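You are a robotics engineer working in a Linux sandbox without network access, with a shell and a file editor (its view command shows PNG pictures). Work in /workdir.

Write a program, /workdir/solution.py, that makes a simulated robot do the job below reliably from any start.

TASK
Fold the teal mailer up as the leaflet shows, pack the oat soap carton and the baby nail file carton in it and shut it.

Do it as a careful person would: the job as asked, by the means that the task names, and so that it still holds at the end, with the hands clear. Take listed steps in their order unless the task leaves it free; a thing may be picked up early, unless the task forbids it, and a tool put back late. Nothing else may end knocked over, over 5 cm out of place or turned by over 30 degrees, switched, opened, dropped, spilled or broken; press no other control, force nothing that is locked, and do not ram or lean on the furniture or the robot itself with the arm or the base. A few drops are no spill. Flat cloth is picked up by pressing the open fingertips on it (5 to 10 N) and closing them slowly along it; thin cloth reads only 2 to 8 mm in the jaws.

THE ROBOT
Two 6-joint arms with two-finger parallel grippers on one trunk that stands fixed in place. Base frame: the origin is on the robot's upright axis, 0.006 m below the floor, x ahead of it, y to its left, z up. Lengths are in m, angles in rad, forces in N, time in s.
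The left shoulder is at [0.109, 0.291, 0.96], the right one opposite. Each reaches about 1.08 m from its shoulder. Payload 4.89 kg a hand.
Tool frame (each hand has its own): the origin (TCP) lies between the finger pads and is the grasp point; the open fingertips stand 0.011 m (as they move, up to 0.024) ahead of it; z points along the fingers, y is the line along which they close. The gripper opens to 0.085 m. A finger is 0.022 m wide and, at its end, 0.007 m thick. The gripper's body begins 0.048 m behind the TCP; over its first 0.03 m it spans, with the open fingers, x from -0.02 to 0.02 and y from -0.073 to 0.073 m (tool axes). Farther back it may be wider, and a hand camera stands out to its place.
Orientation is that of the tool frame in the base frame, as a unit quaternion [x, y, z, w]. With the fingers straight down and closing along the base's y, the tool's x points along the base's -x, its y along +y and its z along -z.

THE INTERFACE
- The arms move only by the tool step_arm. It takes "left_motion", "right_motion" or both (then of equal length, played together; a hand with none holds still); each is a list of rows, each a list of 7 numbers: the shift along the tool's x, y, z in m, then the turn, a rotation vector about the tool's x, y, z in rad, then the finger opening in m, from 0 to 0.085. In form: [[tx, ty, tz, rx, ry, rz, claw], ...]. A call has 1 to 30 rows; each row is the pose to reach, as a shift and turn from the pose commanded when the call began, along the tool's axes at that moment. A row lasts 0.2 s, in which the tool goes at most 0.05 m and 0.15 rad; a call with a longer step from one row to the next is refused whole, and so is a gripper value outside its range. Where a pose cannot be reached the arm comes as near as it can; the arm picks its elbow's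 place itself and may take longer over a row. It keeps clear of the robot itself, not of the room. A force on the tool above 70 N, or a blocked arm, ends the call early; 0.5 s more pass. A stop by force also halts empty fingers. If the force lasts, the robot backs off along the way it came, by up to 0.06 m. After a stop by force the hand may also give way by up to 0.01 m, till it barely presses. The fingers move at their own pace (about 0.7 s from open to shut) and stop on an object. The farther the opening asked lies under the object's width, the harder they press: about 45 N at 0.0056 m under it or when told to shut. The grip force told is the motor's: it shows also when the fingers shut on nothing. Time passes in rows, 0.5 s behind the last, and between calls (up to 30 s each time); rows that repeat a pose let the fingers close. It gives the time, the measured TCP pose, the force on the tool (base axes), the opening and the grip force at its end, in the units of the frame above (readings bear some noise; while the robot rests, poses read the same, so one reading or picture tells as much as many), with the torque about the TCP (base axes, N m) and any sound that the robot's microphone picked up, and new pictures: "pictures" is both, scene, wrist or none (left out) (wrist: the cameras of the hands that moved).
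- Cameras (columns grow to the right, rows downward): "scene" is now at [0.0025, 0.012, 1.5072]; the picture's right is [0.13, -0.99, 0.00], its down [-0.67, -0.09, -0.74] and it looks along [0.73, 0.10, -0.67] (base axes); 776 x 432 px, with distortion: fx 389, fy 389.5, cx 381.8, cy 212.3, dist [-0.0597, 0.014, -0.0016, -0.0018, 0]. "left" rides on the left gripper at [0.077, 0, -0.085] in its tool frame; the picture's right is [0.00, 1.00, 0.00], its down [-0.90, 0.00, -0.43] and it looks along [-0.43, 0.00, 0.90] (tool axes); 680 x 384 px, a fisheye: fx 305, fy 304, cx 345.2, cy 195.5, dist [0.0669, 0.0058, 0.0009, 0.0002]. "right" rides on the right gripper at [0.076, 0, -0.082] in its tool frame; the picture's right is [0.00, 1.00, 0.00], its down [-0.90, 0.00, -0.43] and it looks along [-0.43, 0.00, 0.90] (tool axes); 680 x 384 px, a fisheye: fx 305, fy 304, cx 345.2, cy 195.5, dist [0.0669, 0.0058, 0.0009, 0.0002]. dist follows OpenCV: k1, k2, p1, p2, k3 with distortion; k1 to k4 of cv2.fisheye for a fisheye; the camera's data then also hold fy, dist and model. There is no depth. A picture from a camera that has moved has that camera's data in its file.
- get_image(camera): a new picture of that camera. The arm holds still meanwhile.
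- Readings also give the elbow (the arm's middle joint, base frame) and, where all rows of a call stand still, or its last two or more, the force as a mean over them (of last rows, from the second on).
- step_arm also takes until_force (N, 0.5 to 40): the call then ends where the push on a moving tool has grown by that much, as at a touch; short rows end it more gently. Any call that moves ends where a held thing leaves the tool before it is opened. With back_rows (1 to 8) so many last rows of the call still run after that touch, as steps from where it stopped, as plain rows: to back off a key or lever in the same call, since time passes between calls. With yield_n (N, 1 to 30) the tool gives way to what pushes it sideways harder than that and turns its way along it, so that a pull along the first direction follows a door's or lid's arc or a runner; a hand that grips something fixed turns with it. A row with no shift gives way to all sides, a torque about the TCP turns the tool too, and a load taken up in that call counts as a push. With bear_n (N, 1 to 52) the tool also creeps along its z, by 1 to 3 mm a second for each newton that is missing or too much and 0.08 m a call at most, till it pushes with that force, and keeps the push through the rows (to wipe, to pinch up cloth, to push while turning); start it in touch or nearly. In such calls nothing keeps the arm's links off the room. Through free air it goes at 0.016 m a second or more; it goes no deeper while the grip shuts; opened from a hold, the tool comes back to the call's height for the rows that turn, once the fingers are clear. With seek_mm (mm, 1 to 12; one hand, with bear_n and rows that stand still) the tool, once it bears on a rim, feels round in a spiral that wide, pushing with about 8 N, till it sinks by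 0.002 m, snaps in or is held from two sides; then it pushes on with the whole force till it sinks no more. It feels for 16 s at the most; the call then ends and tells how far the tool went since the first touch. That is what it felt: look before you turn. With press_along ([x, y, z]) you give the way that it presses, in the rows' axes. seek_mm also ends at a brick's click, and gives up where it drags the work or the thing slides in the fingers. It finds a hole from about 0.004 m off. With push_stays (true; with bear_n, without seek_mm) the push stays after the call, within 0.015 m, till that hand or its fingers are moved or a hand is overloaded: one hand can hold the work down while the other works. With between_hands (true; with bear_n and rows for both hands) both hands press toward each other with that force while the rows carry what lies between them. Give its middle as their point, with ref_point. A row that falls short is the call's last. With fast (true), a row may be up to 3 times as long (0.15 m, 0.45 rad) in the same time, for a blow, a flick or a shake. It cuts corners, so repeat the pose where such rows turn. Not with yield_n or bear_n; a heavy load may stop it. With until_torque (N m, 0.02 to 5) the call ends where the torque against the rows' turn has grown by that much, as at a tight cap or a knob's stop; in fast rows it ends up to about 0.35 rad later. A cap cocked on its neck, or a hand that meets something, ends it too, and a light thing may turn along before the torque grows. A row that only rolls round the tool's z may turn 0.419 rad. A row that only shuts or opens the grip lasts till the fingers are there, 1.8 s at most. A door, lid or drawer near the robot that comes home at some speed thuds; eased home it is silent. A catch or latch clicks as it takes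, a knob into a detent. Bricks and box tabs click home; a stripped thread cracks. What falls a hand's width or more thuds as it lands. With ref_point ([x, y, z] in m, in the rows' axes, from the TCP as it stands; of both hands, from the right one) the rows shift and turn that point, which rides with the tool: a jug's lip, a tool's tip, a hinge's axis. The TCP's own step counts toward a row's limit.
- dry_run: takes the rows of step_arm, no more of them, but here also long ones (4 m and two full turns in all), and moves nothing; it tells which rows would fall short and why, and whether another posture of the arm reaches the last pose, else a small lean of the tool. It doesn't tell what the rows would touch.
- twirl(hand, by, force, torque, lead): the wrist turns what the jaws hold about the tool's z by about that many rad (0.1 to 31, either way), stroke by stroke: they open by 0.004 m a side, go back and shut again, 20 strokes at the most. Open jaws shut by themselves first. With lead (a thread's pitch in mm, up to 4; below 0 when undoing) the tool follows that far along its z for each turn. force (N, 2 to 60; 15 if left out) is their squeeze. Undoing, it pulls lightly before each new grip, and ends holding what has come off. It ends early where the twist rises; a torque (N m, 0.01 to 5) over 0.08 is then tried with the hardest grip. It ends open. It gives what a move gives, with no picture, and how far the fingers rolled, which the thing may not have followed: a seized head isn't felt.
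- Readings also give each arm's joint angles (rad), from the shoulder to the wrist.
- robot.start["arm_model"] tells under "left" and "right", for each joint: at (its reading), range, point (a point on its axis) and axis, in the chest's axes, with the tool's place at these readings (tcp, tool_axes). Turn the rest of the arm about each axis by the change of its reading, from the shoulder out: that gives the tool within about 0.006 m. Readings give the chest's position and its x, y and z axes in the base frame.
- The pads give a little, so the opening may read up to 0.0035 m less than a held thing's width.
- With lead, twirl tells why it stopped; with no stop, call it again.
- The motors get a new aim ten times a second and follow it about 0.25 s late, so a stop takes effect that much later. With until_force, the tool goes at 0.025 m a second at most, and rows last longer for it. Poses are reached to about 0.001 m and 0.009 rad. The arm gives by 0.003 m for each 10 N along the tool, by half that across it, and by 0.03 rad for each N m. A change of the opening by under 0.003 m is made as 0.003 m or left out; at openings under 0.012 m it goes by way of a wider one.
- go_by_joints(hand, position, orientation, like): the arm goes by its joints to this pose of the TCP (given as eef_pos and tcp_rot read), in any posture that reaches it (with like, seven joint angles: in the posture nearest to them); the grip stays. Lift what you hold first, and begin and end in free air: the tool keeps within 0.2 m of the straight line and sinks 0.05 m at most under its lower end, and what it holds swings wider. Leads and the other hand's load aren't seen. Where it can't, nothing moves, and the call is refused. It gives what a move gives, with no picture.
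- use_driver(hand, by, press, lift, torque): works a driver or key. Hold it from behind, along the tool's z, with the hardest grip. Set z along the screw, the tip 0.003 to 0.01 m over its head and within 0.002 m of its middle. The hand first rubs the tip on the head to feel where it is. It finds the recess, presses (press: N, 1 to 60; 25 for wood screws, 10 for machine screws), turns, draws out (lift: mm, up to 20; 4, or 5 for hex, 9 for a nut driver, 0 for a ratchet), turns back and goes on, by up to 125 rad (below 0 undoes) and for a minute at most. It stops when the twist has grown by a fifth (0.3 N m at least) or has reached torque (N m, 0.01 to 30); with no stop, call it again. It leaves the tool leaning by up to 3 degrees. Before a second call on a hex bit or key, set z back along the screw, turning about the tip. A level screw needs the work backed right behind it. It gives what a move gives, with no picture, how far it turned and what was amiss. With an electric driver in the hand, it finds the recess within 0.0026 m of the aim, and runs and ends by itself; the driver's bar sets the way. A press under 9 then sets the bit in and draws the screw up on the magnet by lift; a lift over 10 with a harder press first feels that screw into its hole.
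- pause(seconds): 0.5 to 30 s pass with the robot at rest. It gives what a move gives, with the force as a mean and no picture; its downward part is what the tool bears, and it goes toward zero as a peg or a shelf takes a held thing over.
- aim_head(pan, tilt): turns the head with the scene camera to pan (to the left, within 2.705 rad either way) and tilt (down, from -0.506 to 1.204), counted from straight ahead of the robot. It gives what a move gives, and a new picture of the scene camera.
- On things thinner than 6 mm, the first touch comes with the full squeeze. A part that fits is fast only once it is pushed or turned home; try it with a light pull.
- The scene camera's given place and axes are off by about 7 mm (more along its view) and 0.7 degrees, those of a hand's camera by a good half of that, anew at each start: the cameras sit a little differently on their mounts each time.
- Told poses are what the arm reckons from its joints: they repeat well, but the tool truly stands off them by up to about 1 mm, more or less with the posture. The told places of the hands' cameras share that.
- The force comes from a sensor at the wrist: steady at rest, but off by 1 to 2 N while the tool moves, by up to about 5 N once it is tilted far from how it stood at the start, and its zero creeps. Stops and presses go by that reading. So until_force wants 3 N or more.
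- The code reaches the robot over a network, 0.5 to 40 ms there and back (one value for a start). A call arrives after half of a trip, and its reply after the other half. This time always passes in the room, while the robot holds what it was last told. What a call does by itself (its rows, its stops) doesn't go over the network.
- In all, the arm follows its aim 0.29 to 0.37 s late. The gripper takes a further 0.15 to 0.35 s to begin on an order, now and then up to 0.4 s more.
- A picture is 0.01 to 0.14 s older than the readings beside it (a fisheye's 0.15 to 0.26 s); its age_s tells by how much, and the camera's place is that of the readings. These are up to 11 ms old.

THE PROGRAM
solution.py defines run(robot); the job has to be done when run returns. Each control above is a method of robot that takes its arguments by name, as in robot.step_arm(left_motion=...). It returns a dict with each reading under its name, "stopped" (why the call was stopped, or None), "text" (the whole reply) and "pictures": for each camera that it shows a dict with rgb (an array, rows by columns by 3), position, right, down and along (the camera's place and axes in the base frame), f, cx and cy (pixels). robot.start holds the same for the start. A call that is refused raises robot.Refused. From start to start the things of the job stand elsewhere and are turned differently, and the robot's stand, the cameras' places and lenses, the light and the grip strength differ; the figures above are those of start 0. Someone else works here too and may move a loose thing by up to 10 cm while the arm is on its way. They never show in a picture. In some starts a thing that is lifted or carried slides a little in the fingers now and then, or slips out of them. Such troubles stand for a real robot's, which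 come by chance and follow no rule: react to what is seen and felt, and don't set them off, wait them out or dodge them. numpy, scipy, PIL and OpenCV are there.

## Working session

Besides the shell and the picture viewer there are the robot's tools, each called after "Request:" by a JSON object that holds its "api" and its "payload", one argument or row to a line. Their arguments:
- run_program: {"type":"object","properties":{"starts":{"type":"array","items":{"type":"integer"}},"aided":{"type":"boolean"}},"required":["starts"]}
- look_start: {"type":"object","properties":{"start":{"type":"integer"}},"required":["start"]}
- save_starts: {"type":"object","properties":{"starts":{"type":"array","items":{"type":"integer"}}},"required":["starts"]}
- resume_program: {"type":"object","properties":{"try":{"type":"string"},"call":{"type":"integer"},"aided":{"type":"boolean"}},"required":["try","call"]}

Start 0 reads:
time_s: 0.0
left_eef_pos: [0.6092, 0.485, 1.0868]
left_tcp_rot: [0.0, 1.0, 0.0, 0.001]
left_force: [0.0, 0.0, 0.0]
left_torque: [0.0, 0.0, 0.0]
left_finger_gap: 0.0852
left_finger_force: 0.0
left_joint angles: [-0.363, 0.113, 0.0, 1.595, 1.709, 1.571, -0.363]
left_elbow: [0.107, 0.4301, 1.382]
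right_eef_pos: [0.5472, -0.1197, 1.046]
right_tcp_rot: [0.0, 1.0, 0.0, 0.0]
right_force: [0.0, 0.0, 0.0]
right_torque: [0.0, 0.0, 0.0]
right_finger_gap: 0.0852
right_finger_force: 0.1
right_joint angles: [0.316, 0.178, 0.0, 1.625, 1.803, 1.571, 0.314]
right_elbow: [0.1291, -0.3901, 1.3779]
chest position: [0.0, 0.0, 0.9601]
chest axes: [[1.0, 0.0002, 0.0], [-0.0002, 1.0, 0.0], [0.0, 0.0, 1.0]]
head pan, tilt: [0.134, 0.74]
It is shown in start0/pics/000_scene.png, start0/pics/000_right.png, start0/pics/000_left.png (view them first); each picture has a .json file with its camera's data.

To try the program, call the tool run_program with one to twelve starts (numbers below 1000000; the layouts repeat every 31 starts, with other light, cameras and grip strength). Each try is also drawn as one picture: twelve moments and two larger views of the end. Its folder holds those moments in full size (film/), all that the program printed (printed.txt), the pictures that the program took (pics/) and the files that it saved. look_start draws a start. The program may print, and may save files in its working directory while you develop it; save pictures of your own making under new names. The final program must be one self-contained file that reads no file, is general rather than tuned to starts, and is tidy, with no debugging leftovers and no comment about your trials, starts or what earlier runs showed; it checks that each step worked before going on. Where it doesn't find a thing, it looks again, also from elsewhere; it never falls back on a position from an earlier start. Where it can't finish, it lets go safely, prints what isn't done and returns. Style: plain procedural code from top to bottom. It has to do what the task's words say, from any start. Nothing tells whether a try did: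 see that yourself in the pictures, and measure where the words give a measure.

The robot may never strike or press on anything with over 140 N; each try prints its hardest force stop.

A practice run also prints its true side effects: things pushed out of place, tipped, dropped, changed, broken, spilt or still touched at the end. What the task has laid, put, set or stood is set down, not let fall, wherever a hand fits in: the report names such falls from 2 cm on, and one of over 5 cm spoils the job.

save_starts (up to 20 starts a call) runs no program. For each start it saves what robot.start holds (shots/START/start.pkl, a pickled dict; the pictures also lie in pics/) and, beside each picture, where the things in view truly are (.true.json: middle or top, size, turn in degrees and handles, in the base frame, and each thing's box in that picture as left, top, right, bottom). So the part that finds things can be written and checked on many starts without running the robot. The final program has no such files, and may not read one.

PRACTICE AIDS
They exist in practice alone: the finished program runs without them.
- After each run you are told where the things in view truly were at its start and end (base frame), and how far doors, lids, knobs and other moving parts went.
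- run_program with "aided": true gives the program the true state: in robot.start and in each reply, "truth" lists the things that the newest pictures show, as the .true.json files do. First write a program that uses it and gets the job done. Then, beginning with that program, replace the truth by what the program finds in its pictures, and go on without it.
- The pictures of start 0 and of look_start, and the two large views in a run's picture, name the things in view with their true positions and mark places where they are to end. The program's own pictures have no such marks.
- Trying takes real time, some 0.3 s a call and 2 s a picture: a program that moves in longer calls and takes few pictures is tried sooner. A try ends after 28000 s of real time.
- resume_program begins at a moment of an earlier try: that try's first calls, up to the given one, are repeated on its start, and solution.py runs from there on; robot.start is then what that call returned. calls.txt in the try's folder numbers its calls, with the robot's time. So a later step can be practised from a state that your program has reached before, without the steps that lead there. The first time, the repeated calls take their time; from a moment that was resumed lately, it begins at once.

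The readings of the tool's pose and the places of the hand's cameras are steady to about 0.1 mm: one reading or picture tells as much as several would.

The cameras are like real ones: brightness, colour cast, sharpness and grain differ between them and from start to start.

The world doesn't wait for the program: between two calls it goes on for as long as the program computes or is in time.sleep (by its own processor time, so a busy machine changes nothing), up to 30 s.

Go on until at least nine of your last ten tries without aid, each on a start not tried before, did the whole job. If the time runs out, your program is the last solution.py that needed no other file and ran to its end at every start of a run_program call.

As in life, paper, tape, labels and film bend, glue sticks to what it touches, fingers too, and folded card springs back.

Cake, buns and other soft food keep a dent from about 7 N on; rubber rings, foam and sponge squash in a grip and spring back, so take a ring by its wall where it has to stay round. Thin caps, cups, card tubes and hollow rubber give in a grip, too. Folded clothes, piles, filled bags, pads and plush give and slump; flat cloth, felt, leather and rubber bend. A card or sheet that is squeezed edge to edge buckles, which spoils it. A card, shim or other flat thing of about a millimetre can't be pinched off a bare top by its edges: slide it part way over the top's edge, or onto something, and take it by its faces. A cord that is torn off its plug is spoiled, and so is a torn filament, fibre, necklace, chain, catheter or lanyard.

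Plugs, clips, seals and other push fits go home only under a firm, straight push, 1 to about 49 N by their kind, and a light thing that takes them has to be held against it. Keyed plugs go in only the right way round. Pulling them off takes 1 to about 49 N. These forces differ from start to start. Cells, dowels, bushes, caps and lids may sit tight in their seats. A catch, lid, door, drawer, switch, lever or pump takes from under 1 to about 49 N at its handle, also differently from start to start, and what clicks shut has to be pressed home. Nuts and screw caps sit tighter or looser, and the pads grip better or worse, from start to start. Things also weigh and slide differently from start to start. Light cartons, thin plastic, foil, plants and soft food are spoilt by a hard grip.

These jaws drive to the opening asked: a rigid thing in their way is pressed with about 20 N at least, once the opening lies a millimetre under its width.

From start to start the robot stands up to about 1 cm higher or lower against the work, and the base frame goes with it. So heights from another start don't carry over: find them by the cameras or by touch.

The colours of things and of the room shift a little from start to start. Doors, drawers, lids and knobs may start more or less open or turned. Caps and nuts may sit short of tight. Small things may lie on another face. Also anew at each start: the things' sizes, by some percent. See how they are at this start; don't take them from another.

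```bash
cd /workdir && ls -laR . | head -50 && cat start0/pics/*.json && nproc && free -g && python3 -c "import cv2, scipy, numpy; print(cv2.__version__, scipy.__version__, numpy.__version__)"; pip list 2>/dev/null
```

```text
.:
total 16
drwxr-xr-x  4 agent agent 4096 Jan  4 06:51 .
drwxr-xr-x 22 root  root  4096 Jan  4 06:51 ..
drwxr-xr-x  2 agent agent 4096 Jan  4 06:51 pics
drwxr-xr-x  3 agent agent 4096 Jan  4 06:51 start0

./pics:
total 8
drwxr-xr-x 2 agent agent 4096 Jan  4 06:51 .
drwxr-xr-x 4 agent agent 4096 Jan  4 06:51 ..

./start0:
total 12
drwxr-xr-x 3 agent agent 4096 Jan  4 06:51 .
drwxr-xr-x 4 agent agent 4096 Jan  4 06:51 ..
drwxr-xr-x 2 agent agent 4096 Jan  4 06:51 pics

./start0/pics:
total 1256
drwxr-xr-x 2 agent agent   4096 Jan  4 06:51 .
drwxr-xr-x 3 agent agent   4096 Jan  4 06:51 ..
-rw-r--r-- 1 agent agent    267 Jan  1  1970 000_left.json
-rw-r--r-- 1 agent agent 416115 Jan  1  1970 000_left.png
-rw-r--r-- 1 agent agent    268 Jan  1  1970 000_right.json
-rw-r--r-- 1 agent agent 366159 Jan  1  1970 000_right.png
-rw-r--r-- 1 agent agent    275 Jan  1  1970 000_scene.json
-rw-r--r-- 1 agent agent 479003 Jan  1  1970 000_scene.png
{"position": [0.5324, 0.4848, 1.1701], "right": [0.0, 1.0, -0.0004], "down": [0.9023, 0.0002, 0.4312], "along": [0.4312, -0.0004, -0.9023], "f": 305.0, "cx": 345.2, "cy": 195.5, "fy": 304.0, "dist": [0.0669, 0.0058, 0.0009, 0.0002], "model": "fisheye", "age_s": 0.19}{"position": [0.4717, -0.1184, 1.1281], "right": [-0.0009, 1.0, 0.0008], "down": [0.903, 0.0005, 0.4298], "along": [0.4298, 0.0012, -0.903], "f": 305.0, "cx": 345.2, "cy": 195.5, "fy": 304.0, "dist": [0.0669, 0.0058, 0.0009, 0.0002], "model": "fisheye", "age_s": 0.24}{"position": [0.0025, 0.012, 1.5072], "right": [0.1344, -0.9909, 0.0], "down": [-0.6687,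 -0.0907, -0.7379], "along": [0.7313, 0.0992, -0.6749], "f": 389.0, "cx": 381.8, "cy": 212.3, "fy": 389.5, "dist": [-0.0597, 0.014, -0.0016, -0.0018, 0], "model": "radial", "age_s": 0.04}2
               total        used        free      shared  buff/cache   available
Mem:               3           0           3           0           0           3
Swap:              0           0           0
4.12.0 1.16.1 2.3.5
```

View /workdir/start0/pics/000_scene.png

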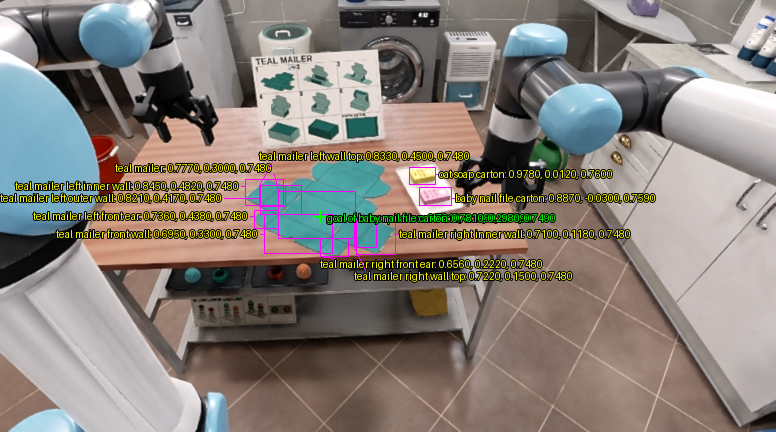

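View /workdir/start0/pics/000_right.png

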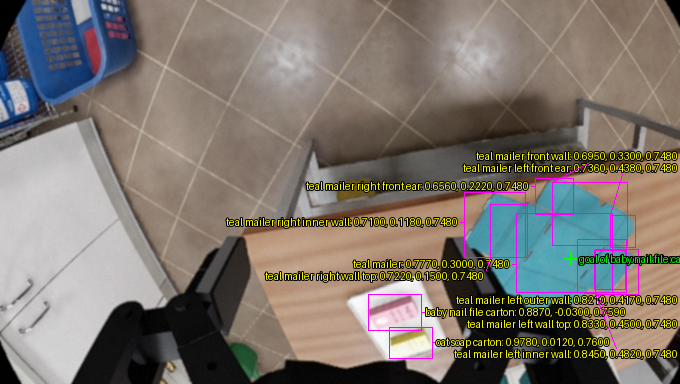

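View /workdir/start0/pics/000_left.png

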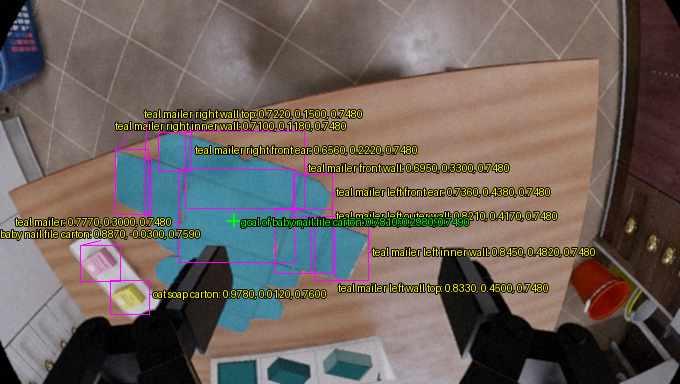

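Request:
{"api": "save_starts", "payload": {
  "starts": [0,1,2,3,4,5,6,7,8,9,10,11,12,13,14,15]
}}

```text
shots/0: start.pkl, pics/000_scene.true.json, pics/000_right.true.json, pics/000_left.true.json
shots/1: start.pkl, pics/000_scene.true.json, pics/000_right.true.json, pics/000_left.true.json
shots/2: start.pkl, pics/000_scene.true.json, pics/000_right.true.json, pics/000_left.true.json
shots/3: start.pkl, pics/000_scene.true.json, pics/000_right.true.json, pics/000_left.true.json
shots/4: start.pkl, pics/000_scene.true.json, pics/000_right.true.json, pics/000_left.true.json
shots/5: start.pkl, pics/000_scene.true.json, pics/000_right.true.json, pics/000_left.true.json
shots/6: start.pkl, pics/000_scene.true.json, pics/000_right.true.json, pics/000_left.true.json
shots/7: start.pkl, pics/000_scene.true.json, pics/000_right.true.json, pics/000_left.true.json
shots/8: start.pkl, pics/000_scene.true.json, pics/000_right.true.json, pics/000_left.true.json
shots/9: start.pkl, pics/000_scene.true.json, pics/000_right.true.json, pics/000_left.true.json
shots/10: start.pkl, pics/000_scene.true.json, pics/000_right.true.json, pics/000_left.true.json
shots/11: start.pkl, pics/000_scene.true.json, pics/000_right.true.json, pics/000_left.true.json
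shots/12: start.pkl, pics/000_scene.true.json, pics/000_right.true.json, pics/000_left.true.json
shots/13: start.pkl, pics/000_scene.true.json, pics/000_right.true.json, pics/000_left.true.json
shots/14: start.pkl, pics/000_scene.true.json, pics/000_right.true.json, pics/000_left.true.json
shots/15: start.pkl, pics/000_scene.true.json, pics/000_right.true.json, pics/000_left.true.json
```

```bash
cd /workdir && ls -R shots | head -40; ls pics | head
```

```text
shots:
0
1
10
11
12
13
14
15
2
3
4
5
6
7
8
9

shots/0:
pics
start.pkl

shots/0/pics:
000_left.json
000_left.png
000_left.true.json
000_right.json
000_right.png
000_right.true.json
000_scene.json
000_scene.png
000_scene.true.json

shots/1:
pics
start.pkl

shots/1/pics:
000_left.json
000_left.png
```

```bash
cd /workdir && cat shots/0/pics/000_scene.true.json; echo; cat shots/0/pics/000_left.true.json | head -c 1500; echo; python3 -c "
import pickle
d=pickle.load(open('shots/0/start.pkl','rb'))
for k,v in d.items():
    if k=='pictures':
        for c,p in v.items(): print(c,{kk:(vv.shape if hasattr(vv,'shape') else vv) for kk,vv in p.items()})
    else: print(k,':',v)
"
```

```text
{"time_s": 0.0, "things": [{"name": "teal mailer", "centre": [0.777, 0.3, 0.748], "size": [0.186, 0.113, 0.003], "yaw": -110.0, "tilt": 0, "foot_top_z": [0.746, 0.749], "box": [278, 191, 355, 238]}, {"name": "oat soap carton", "centre": [0.978, 0.012, 0.76], "size": [0.047, 0.071, 0.021], "yaw": -155.0, "tilt": 0, "foot_top_z": [0.75, 0.771], "box": [409, 167, 435, 184]}, {"name": "teal mailer inside", "top": [0.781, 0.298, 0.749], "size": [0.142, 0.086], "yaw": -110.0}, {"name": "baby nail file carton", "centre": [0.887, -0.03, 0.759], "size": [0.044, 0.082, 0.019], "yaw": -155.0, "tilt": 0, "foot_top_z": [0.75, 0.769], "box": [419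, 187, 451, 205]}, {"name": "teal mailer left front ear", "centre": [0.736, 0.438, 0.748], "handles": [[0.746, 0.455, 0.748]], "moves": "turns", "axis": [0.94, -0.35, 0.0], "pivot": [0.725, 0.415, 0.748], "now": -0.0, "shut_open": [90.0, 0.0], "box": [254, 210, 278, 228]}, {"name": "teal mailer front wall", "centre": [0.695, 0.33, 0.748], "moves": "turns", "axis": [0.35, 0.94, 0.0], "pivot": [0.724, 0.319, 0.748], "now": -0.0, "shut_open": [90.0, 0.0], "box": [264, 214, 332, 253]}, {"name": "teal mailer left outer wall", "centre": [0.821, 0.417, 0.748], "moves": "turns", "axis": [0.94, -0.35, 0.0], "pivot": [0.81, 0.387, 0.748], "now": 0.0, "shut_open": [90.0, 0.0], "box": [260, 185, 301, 214]}, {"name": "teal mailer left wall top", "centre": [0.833, 0.45, 0.748], "moves": "turns", "axis": [0.94, -0.35, 0.0], "pivot": [0.832, 0.446, 0.748], "now": -0.0, "shut_open": [90.0, 0.0], "box": [259, 185, 285, 206]}, {"name": "teal mailer left inner wall", "centre": [0.845, 0.482, 0.748], "handles": [[0.853, 0.504, 0.748]], "moves": "turns", "axis": [0.94, -0.35, 0.0], "pivot": [0.834, 0.453, 0.748], "now": -0.0, "shut_open": [90.0, 0.0], "box": [245, 179, 283, 205]}, {"name": "teal mailer right inner wall", "centre": [0.71, 0.118, 0.748], "handles": [[0.702, 0.096, 0.748]], "moves": "turns", "axis": [-0.94, 0.35, 0.0], "pivot": [0.721, 0.147, 0.748], "now": -0.0, "shut_open": [90.0, 0.0], "box": [356, 220, 395, 254]}, {"name": "teal mailer right front ear", "centre": [0.656, 0.222, 0.748], "handles": [[0.653, 0.203, 0.748]], "moves": "turns", "axis": [-0.94, 0.35, 0.0], "pivot": [0.663, 0.246, 0.748], "now": -0.0, "shut_open": [90.0, 0.0], "box": [320, 238, 348, 256]}, {"name": "teal mailer right wall top", "centre": [0.722, 0.15, 0.748], "moves": "turns", "axis": [-0.94, 0.35,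 0.0], "pivot": [0.723, 0.153, 0.748], "now": -0.0, "shut_open": [90.0, 0.0], "box": [354, 220, 376, 247]}]}
{"time_s": 0.0, "things": [{"name": "teal mailer", "centre": [0.777, 0.3, 0.748], "size": [0.186, 0.113, 0.003], "yaw": -110.0, "tilt": 0, "foot_top_z": [0.746, 0.749], "box": [178, 169, 294, 262]}, {"name": "oat soap carton", "centre": [0.978, 0.012, 0.76], "size": [0.047, 0.071, 0.021], "yaw": -155.0, "tilt": 0, "foot_top_z": [0.75, 0.771], "box": [110, 280, 149, 314]}, {"name": "teal mailer inside", "top": [0.781, 0.298, 0.749], "size": [0.142, 0.086], "yaw": -110.0}, {"name": "baby nail file carton", "centre": [0.887, -0.03, 0.759], "size": [0.044, 0.082, 0.019], "yaw": -155.0, "tilt": 0, "foot_top_z": [0.75, 0.769], "box": [80, 245, 120, 281]}, {"name": "teal mailer left front ear", "centre": [0.736, 0.438, 0.748], "handles": [[0.746, 0.455, 0.748]], "moves": "turns", "axis": [0.94, -0.35, 0.0], "pivot": [0.725, 0.415, 0.748], "now": -0.0, "shut_open": [90.0, 0.0], "box": [293, 174, 332, 216]}, {"name": "teal mailer front wall", "centre": [0.695, 0.33, 0.748], "moves": "turns", "axis": [0.35, 0.94, 0.0], "pivot": [0.724, 0.319, 0.748], "now": -0.0, "shut_open": [90.0, 0.0], "box": [185, 131, 304, 208]}, {"name": "teal mailer left outer wall", "centre": [0.821, 0.417, 0.748], "moves": "turns", "axis": [0.94, -0.35, 0.0], "pivot": [0.81, 0.387, 0.748], "now": 0.0, "shut_open": [90.0, 0.0], "box": [275, 209, 332, 273]}, {"name": "teal mailer left wall top", "centre": [0.833, 0.45, 0.748], "moves": "turns", "axis": [0.94, -0.35, 0.0], "pivot": [0.832, 0.446, 0.748], "now": -
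stopped : None
text : time_s: 0.0
left_eef_pos: [0.6092, 0.485, 1.0868]
left_tcp_rot: [0.0, 1.0, 0.0, 0.001]
left_force: [0.0, 0.0, 0.0]
left_torque: [0.0, 0.0, 0.0]
left_finger_gap: 0.0852
left_finger_force: 0.0
left_joint angles: [-0.363, 0.113, 0.0, 1.595, 1.709, 1.571, -0.363]
left_elbow: [0.107, 0.4301, 1.382]
right_eef_pos: [0.5472, -0.1197, 1.046]
right_tcp_rot: [0.0, 1.0, 0.0, 0.0]
right_force: [0.0, 0.0, 0.0]
right_torque: [0.0, 0.0, 0.0]
right_finger_gap: 0.0852
right_finger_force: 0.1
right_joint angles: [0.316, 0.178, 0.0, 1.625, 1.803, 1.571, 0.314]
right_elbow: [0.1291, -0.3901, 1.3779]
chest position: [0.0, 0.0, 0.9601]
chest axes: [[1.0, 0.0002, 0.0], [-0.0002, 1.0, 0.0], [0.0, 0.0, 1.0]]
head pan, tilt: [0.134, 0.74]
time_s : 0.0
left_eef_pos : [0.6092, 0.485, 1.0868]
left_tcp_rot : [0.0, 1.0, 0.0, 0.001]
left_force : [0.0, 0.0, 0.0]
left_torque : [0.0, 0.0, 0.0]
left_finger_gap : 0.0852
left_finger_force : 0.0
left_joint angles : [-0.363, 0.113, 0.0, 1.595, 1.709, 1.571, -0.363]
left_elbow : [0.107, 0.4301, 1.382]
right_eef_pos : [0.5472, -0.1197, 1.046]
right_tcp_rot : [0.0, 1.0, 0.0, 0.0]
right_force : [0.0, 0.0, 0.0]
right_torque : [0.0, 0.0, 0.0]
right_finger_gap : 0.0852
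right_finger_force : 0.1
right_joint angles : [0.316, 0.178, 0.0, 1.625, 1.803, 1.571, 0.314]
right_elbow : [0.1291, -0.3901, 1.3779]
chest position : [0.0, 0.0, 0.9601]
chest axes : [[1.0, 0.0002, 0.0], [-0.0002, 1.0, 0.0], [0.0, 0.0, 1.0]]
head pan, tilt : [0.134, 0.74]
scene {'position': (3,), 'right': (3,), 'down': (3,), 'along': (3,), 'f': 389.0, 'cx': 381.8, 'cy': 212.3, 'fy': 389.5, 'dist': (5,), 'model': 'radial', 'age_s': 0.04, 'rgb': (432, 776, 3)}
right {'position': (3,), 'right': (3,), 'down': (3,), 'along': (3,), 'f': 305.0, 'cx': 345.2, 'cy': 195.5, 'fy': 304.0, 'dist': (4,), 'model': 'fisheye', 'age_s': 0.24, 'rgb': (384, 680, 3)}
left {'position': (3,), 'right': (3,), 'down': (3,), 'along': (3,), 'f': 305.0, 'cx': 345.2, 'cy': 195.5, 'fy': 304.0, 'dist': (4,), 'model': 'fisheye', 'age_s': 0.19, 'rgb': (384, 680, 3)}
arm_model : {'left': {'at': [-0.3625, 0.11292, 0.0, 1.59471, 1.70868, 1.56992, -0.3632], 'range': [[-2.96706, 2.96706], [-1.65806, 1.95477], [0.0, 0.0], [0.03491, 2.86234], [-1.15192, 4.76475], [-2.96706, 2.96706], [-3.05433, 3.05433]], 'point': [[0.06, 0.42, 0.0], [0.1089, 0.291, 0.0], [0.1089, 0.291, 0.0], [0.1073, 0.4304, 0.4223], [0.4704, 0.5681, 0.3689], [0.5154, 0.4494, 0.3689], [0.609, 0.4848, 0.269]], 'axis': [[0.0, 0.0, -1.0], [-0.3546, 0.935, 0.0], [0.0, 0.0, 0.0], [-0.3546, 0.935, 0.0], [0.3546, -0.935, 0.0], [0.935, 0.3546, 0.0011], [-0.0013, 0.0004, 1.0]], 'slides': [False, False, False, False, False, False, False], 'tcp': [0.6092, 0.4848, 0.1269], 'tool_axes': [[-1.0, 0.0008, -0.0013], [0.0008, 1.0, -0.0004], [0.0013, -0.0004, -1.0]]}, 'right': {'at': [0.31538, 0.17715, 0.0, 1.62525, 1.80223, 1.5701, 0.31486], 'range': [[-2.96706, 2.96706], [-1.65806, 1.95477], [0.0, 0.0], [0.03491, 2.86234], [-1.15192, 4.76475], [-2.96706, 2.96706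], [-3.05433, 3.05433]], 'point': [[0.06, -0.42, 0.0], [0.0172, -0.2888, 0.0], [0.0172, -0.2888, 0.0], [0.1291, -0.3901, 0.4183], [0.4918, -0.2718, 0.3283], [0.4524, -0.151, 0.3283], [0.5474, -0.1199, 0.2283]], 'axis': [[0.0, 0.0, 1.0], [-0.3102, 0.9507, 0.0], [0.0, 0.0, 0.0], [-0.3102, 0.9507, 0.0], [0.3102, -0.9507, 0.0], [-0.9507, -0.3102, 0.0002], [-0.0004, 0.0005, -1.0]], 'slides': [False, False, False, False, False, False, False], 'tcp': [0.5473, -0.1199, 0.0863], 'tool_axes': [[-1.0, -0.0005, 0.0004], [-0.0005, 1.0, 0.0005], [-0.0004, 0.0005, -1.0]]}}
```

```bash
cd /workdir && python3 -c "
import cv2, numpy as np
ims=[cv2.imread(f'shots/{i}/pics/000_scene.png') for i in range(16)]
for i,im in enumerate(ims): cv2.putText(im,str(i),(10,30),0,1,(0,0,255),2)
cv2.imwrite('m0.png',np.vstack([np.hstack(ims[i:i+2]) for i in range(0,8,2)]))
cv2.imwrite('m1.png',np.vstack([np.hstack(ims[i:i+2]) for i in range(8,16,2)]))
"
```

```text
(no output)
```

View /workdir/m0.png

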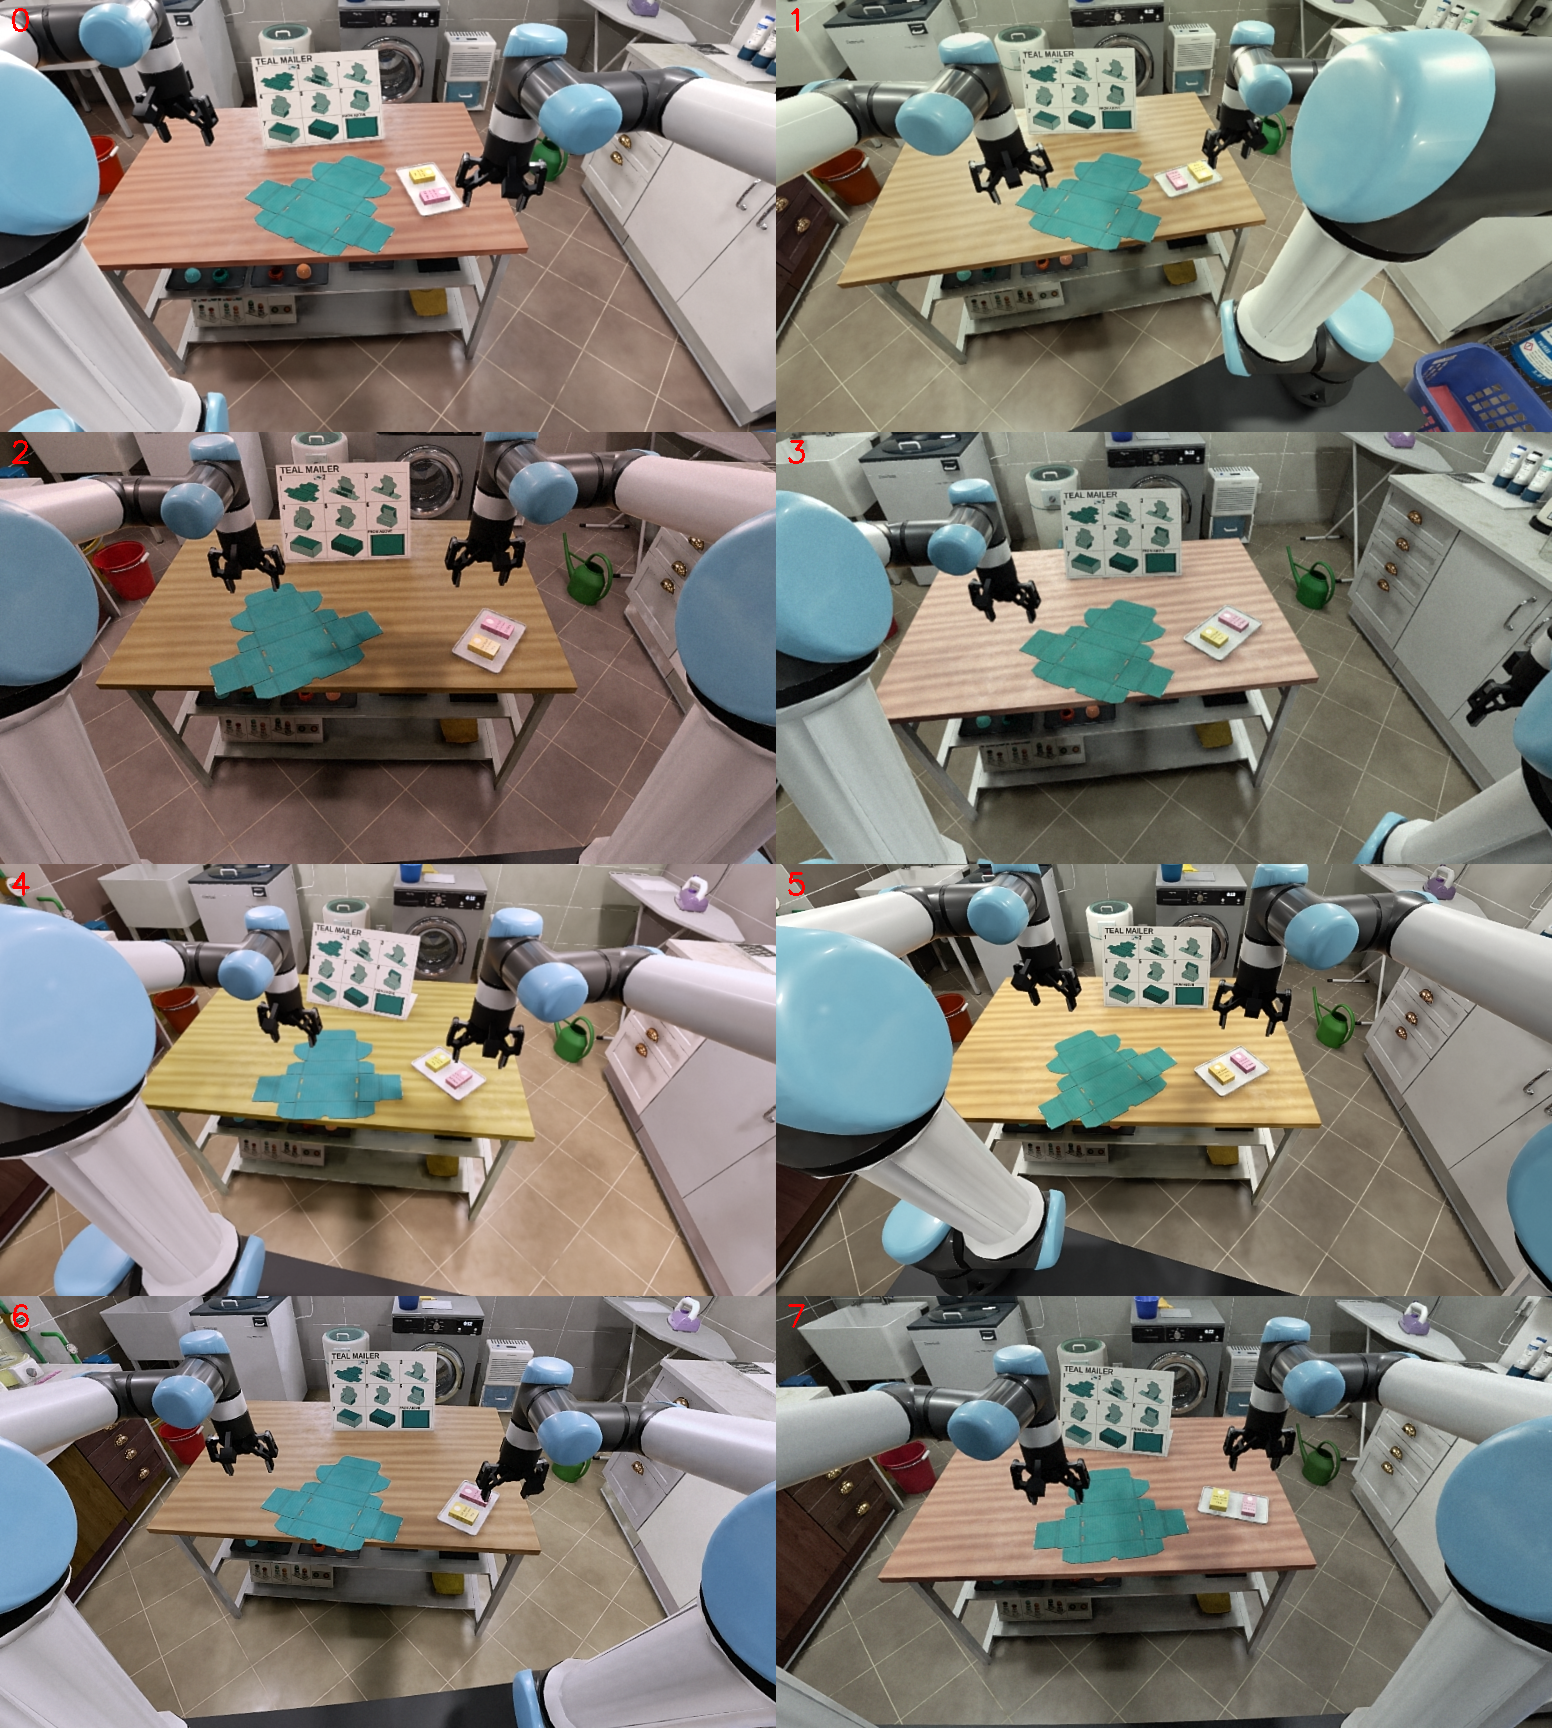

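```bash
cd /workdir && cat > tab.py <<'E'
import json,pickle,numpy as np,sys
names=set()
for i in range(int(sys.argv[1]),int(sys.argv[2])):
    T={}
    for c in ['scene','left','right']:
        for t in json.load(open(f'shots/{i}/pics/000_{c}.true.json'))['things']: T[t['name']]=t
    names|=set(T)
    m=T['teal mailer']
    d=pickle.load(open(f'shots/{i}/start.pkl','rb'))
    print(i,m['centre'],m['size'],m['yaw'],m['foot_top_z'],'in',T['teal mailer inside']['size'],'|',*[ (T[n]['centre'],T[n]['size'],T[n]['yaw']) for n in ['oat soap carton','baby nail file carton'] if n in T], d['left_eef_pos'],d['right_eef_pos'])
print(names)
E
python3 tab.py 0 16
```

```text
0 [0.777, 0.3, 0.748] [0.186, 0.113, 0.003] -110.0 [0.746, 0.749] in [0.142, 0.086] | ([0.978, 0.012, 0.76], [0.047, 0.071, 0.021], -155.0) ([0.887, -0.03, 0.759], [0.044, 0.082, 0.019], -155.0) [0.6092, 0.485, 1.0868] [0.5472, -0.1197, 1.046]
1 [0.728, -0.158, 0.734] [0.186, 0.113, 0.003] -135.0 [0.732, 0.735] in [0.142, 0.086] | ([0.726, -0.555, 0.747], [0.053, 0.08, 0.022], 90.0) ([0.726, -0.466, 0.745], [0.042, 0.079, 0.018], 90.0) [0.5604, -0.0058, 1.0214] [0.4971, -0.4723, 0.9941]
2 [0.698, 0.174, 0.75] [0.186, 0.113, 0.003] -65.0 [0.749, 0.752] in [0.142, 0.086] | ([0.667, -0.31, 0.763], [0.048, 0.072, 0.021], -38.0) ([0.739, -0.366, 0.761], [0.044, 0.083, 0.018], -38.0) [0.6666, 0.2324, 0.9877] [0.6064, -0.2346, 1.0293]
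3 [0.747, 0.231, 0.733] [0.186, 0.113, 0.003] -110.0 [0.731, 0.734] in [0.142, 0.086] | ([0.854, -0.111, 0.746], [0.048, 0.072, 0.02], -39.0) ([0.932, -0.175, 0.745], [0.046, 0.086, 0.019], -39.0) [0.646, 0.3751, 0.9667] [0.4173, -0.578, 0.9661]
4 [0.656, 0.315, 0.734] [0.186, 0.113, 0.003] -77.0 [0.733, 0.736] in [0.142, 0.086] | ([0.824, -0.005, 0.747], [0.047, 0.071, 0.021], -129.0) ([0.766, -0.076, 0.745], [0.043, 0.081, 0.017], -129.0) [0.5791, 0.3486, 0.981] [0.5548, -0.081, 1.0158]
5 [0.609, 0.355, 0.748] [0.186, 0.113, 0.003] -38.0 [0.747, 0.75] in [0.142, 0.086] | ([0.732, 0.027, 0.761], [0.049, 0.074, 0.021], -41.0) ([0.802, -0.034, 0.761], [0.042, 0.079, 0.019], -41.0) [0.5403, 0.4317, 1.0791] [0.5604, -0.0047, 1.0843]
6 [0.717, 0.089, 0.748] [0.186, 0.113, 0.003] -115.0 [0.746, 0.749] in [0.142, 0.086] | ([0.658, -0.323, 0.76], [0.053, 0.079, 0.02], -40.0) ([0.73, -0.382, 0.759], [0.048, 0.091, 0.018], -40.0) [0.6262, 0.2425, 1.0191] [0.5006, -0.3355, 0.9911]
7 [0.695, 0.113, 0.744] [0.186, 0.113, 0.003] -83.0 [0.743, 0.746] in [0.142, 0.086] | ([0.799, -0.226, 0.757], [0.054, 0.081, 0.022], -106.0) ([0.772, -0.317, 0.755], [0.042, 0.079, 0.018], -106.0) [0.5262, 0.1935, 1.0233] [0.6075, -0.2348, 1.0424]
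8 [0.648, 0.282, 0.738] [0.186, 0.113, 0.003] -46.0 [0.737, 0.74] in [0.142, 0.086] | ([0.864, -0.102, 0.752], [0.046, 0.069, 0.022], 56.0) ([0.922, -0.017, 0.75], [0.043, 0.082, 0.019], 56.0) [0.5113, 0.3111, 0.9879] [0.5545, -0.0819, 1.0517]
9 [0.683, 0.18, 0.744] [0.186, 0.113, 0.003] -85.0 [0.742, 0.745] in [0.142, 0.086] | ([0.685, -0.233, 0.758], [0.05, 0.075, 0.022], -19.0) ([0.779, -0.266, 0.755], [0.048, 0.091, 0.017], -19.0) [0.6345, 0.3188, 0.9997] [0.5684, -0.2281, 1.0696]
10 [0.776, 0.308, 0.744] [0.186, 0.113, 0.003] -67.0 [0.743, 0.746] in [0.142, 0.086] | ([0.872, -0.063, 0.756], [0.052, 0.078, 0.02], -90.0) ([0.871, -0.167, 0.755], [0.049, 0.092, 0.017], -90.0) [0.5612, 0.296, 1.0021] [0.6146, -0.1755, 1.0116]
11 [0.709, -0.102, 0.736] [0.186, 0.113, 0.003] -97.0 [0.734, 0.737] in [0.142, 0.086] | ([0.619, -0.453, 0.749], [0.049, 0.074, 0.021], -7.0) ([0.712, -0.465, 0.747], [0.045, 0.086, 0.018], -7.0) [0.6235, -0.0035, 1.0092] [0.5905, -0.4668, 0.9759]
12 [0.741, -0.043, 0.739] [0.186, 0.113, 0.003] -123.0 [0.738, 0.741] in [0.142, 0.086] | ([0.7, -0.434, 0.753], [0.052, 0.078, 0.022], 70.0) ([0.734, -0.342, 0.75], [0.048, 0.09, 0.017], 70.0) [0.5558, 0.076, 1.0628] [0.5643, -0.4892, 0.977]
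13 [0.708, 0.298, 0.749] [0.186, 0.113, 0.003] -90.0 [0.747, 0.75] in [0.142, 0.086] | ([0.974, 0.016, 0.761], [0.051, 0.077, 0.02], 156.0) ([0.891, 0.053, 0.76], [0.048, 0.09, 0.017], 156.0) [0.4765, 0.4213, 1.0533] [0.5532, -0.0893, 1.0689]
14 [0.747, 0.135, 0.735] [0.186, 0.113, 0.003] -112.0 [0.734, 0.737] in [0.142, 0.086] | ([0.766, -0.25, 0.749], [0.051, 0.077, 0.023], 26.0) ([0.855, -0.206, 0.746], [0.049, 0.092, 0.017], 26.0) [0.7228, 0.2545, 0.9798] [0.6028, -0.2264, 1.0297]
15 [0.642, 0.232, 0.748] [0.186, 0.113, 0.003] -120.0 [0.746, 0.749] in [0.142, 0.086] | ([0.82, -0.172, 0.76], [0.052, 0.078, 0.02], 111.0) ([0.784, -0.078, 0.759], [0.043, 0.082, 0.018], 111.0) [0.5863, 0.2815, 1.0074] [0.5226, -0.2029, 1.076]
{'teal mailer right inner wall', 'teal mailer left wall top', 'teal mailer left lid wing', 'teal mailer right wall top', 'teal mailer lid', 'teal mailer', 'teal mailer back wall', 'gift tray', 'teal mailer right back ear', 'teal mailer inside', 'teal mailer right lid wing', 'teal mailer left outer wall', 'teal mailer right outer wall', 'teal mailer left inner wall', 'teal mailer left front ear', 'oat soap carton', 'teal mailer right front ear', 'teal mailer left back ear', 'baby nail file carton', 'teal mailer front wall'}
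```

View /workdir/m1.png

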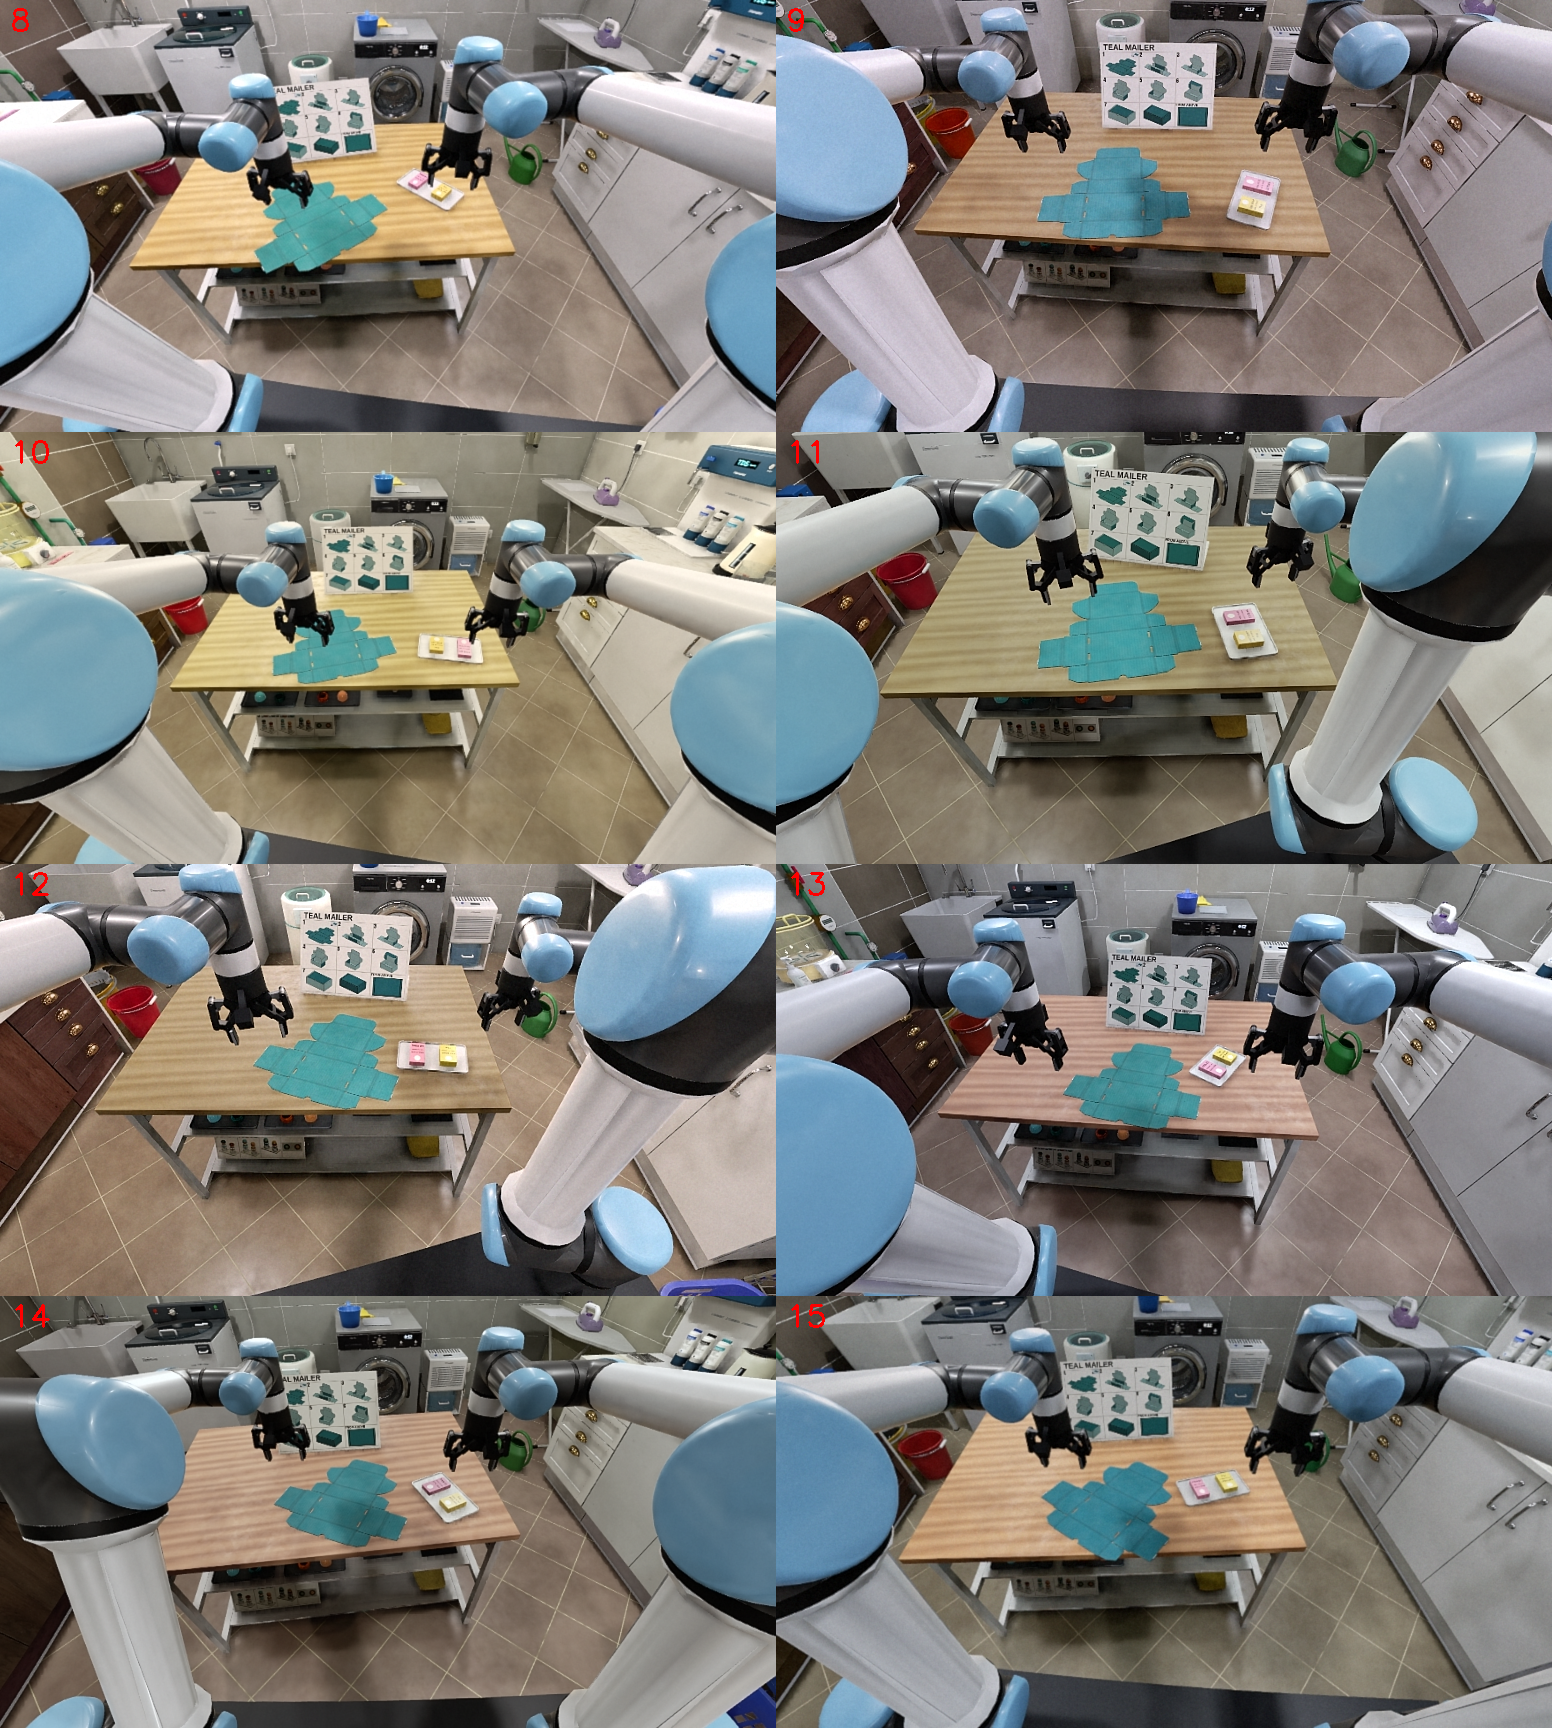

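Request:
{"api": "save_starts", "payload": {
  "starts": [16,17,18,19,20,21,22,23,24,25,26,27,28,29,30]
}}

```text
shots/16: start.pkl, pics/000_scene.true.json, pics/000_right.true.json, pics/000_left.true.json
shots/17: start.pkl, pics/000_scene.true.json, pics/000_right.true.json, pics/000_left.true.json
shots/18: start.pkl, pics/000_scene.true.json, pics/000_right.true.json, pics/000_left.true.json
shots/19: start.pkl, pics/000_scene.true.json, pics/000_right.true.json, pics/000_left.true.json
shots/20: start.pkl, pics/000_scene.true.json, pics/000_right.true.json, pics/000_left.true.json
shots/21: start.pkl, pics/000_scene.true.json, pics/000_right.true.json, pics/000_left.true.json
shots/22: start.pkl, pics/000_scene.true.json, pics/000_right.true.json, pics/000_left.true.json
shots/23: start.pkl, pics/000_scene.true.json, pics/000_right.true.json, pics/000_left.true.json
shots/24: start.pkl, pics/000_scene.true.json, pics/000_right.true.json, pics/000_left.true.json
shots/25: start.pkl, pics/000_scene.true.json, pics/000_right.true.json, pics/000_left.true.json
shots/26: start.pkl, pics/000_scene.true.json, pics/000_right.true.json, pics/000_left.true.json
shots/27: start.pkl, pics/000_scene.true.json, pics/000_right.true.json, pics/000_left.true.json
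shots/28: start.pkl, pics/000_scene.true.json, pics/000_right.true.json, pics/000_left.true.json
shots/29: start.pkl, pics/000_scene.true.json, pics/000_right.true.json, pics/000_left.true.json
shots/30: start.pkl, pics/000_scene.true.json, pics/000_right.true.json, pics/000_left.true.json
```

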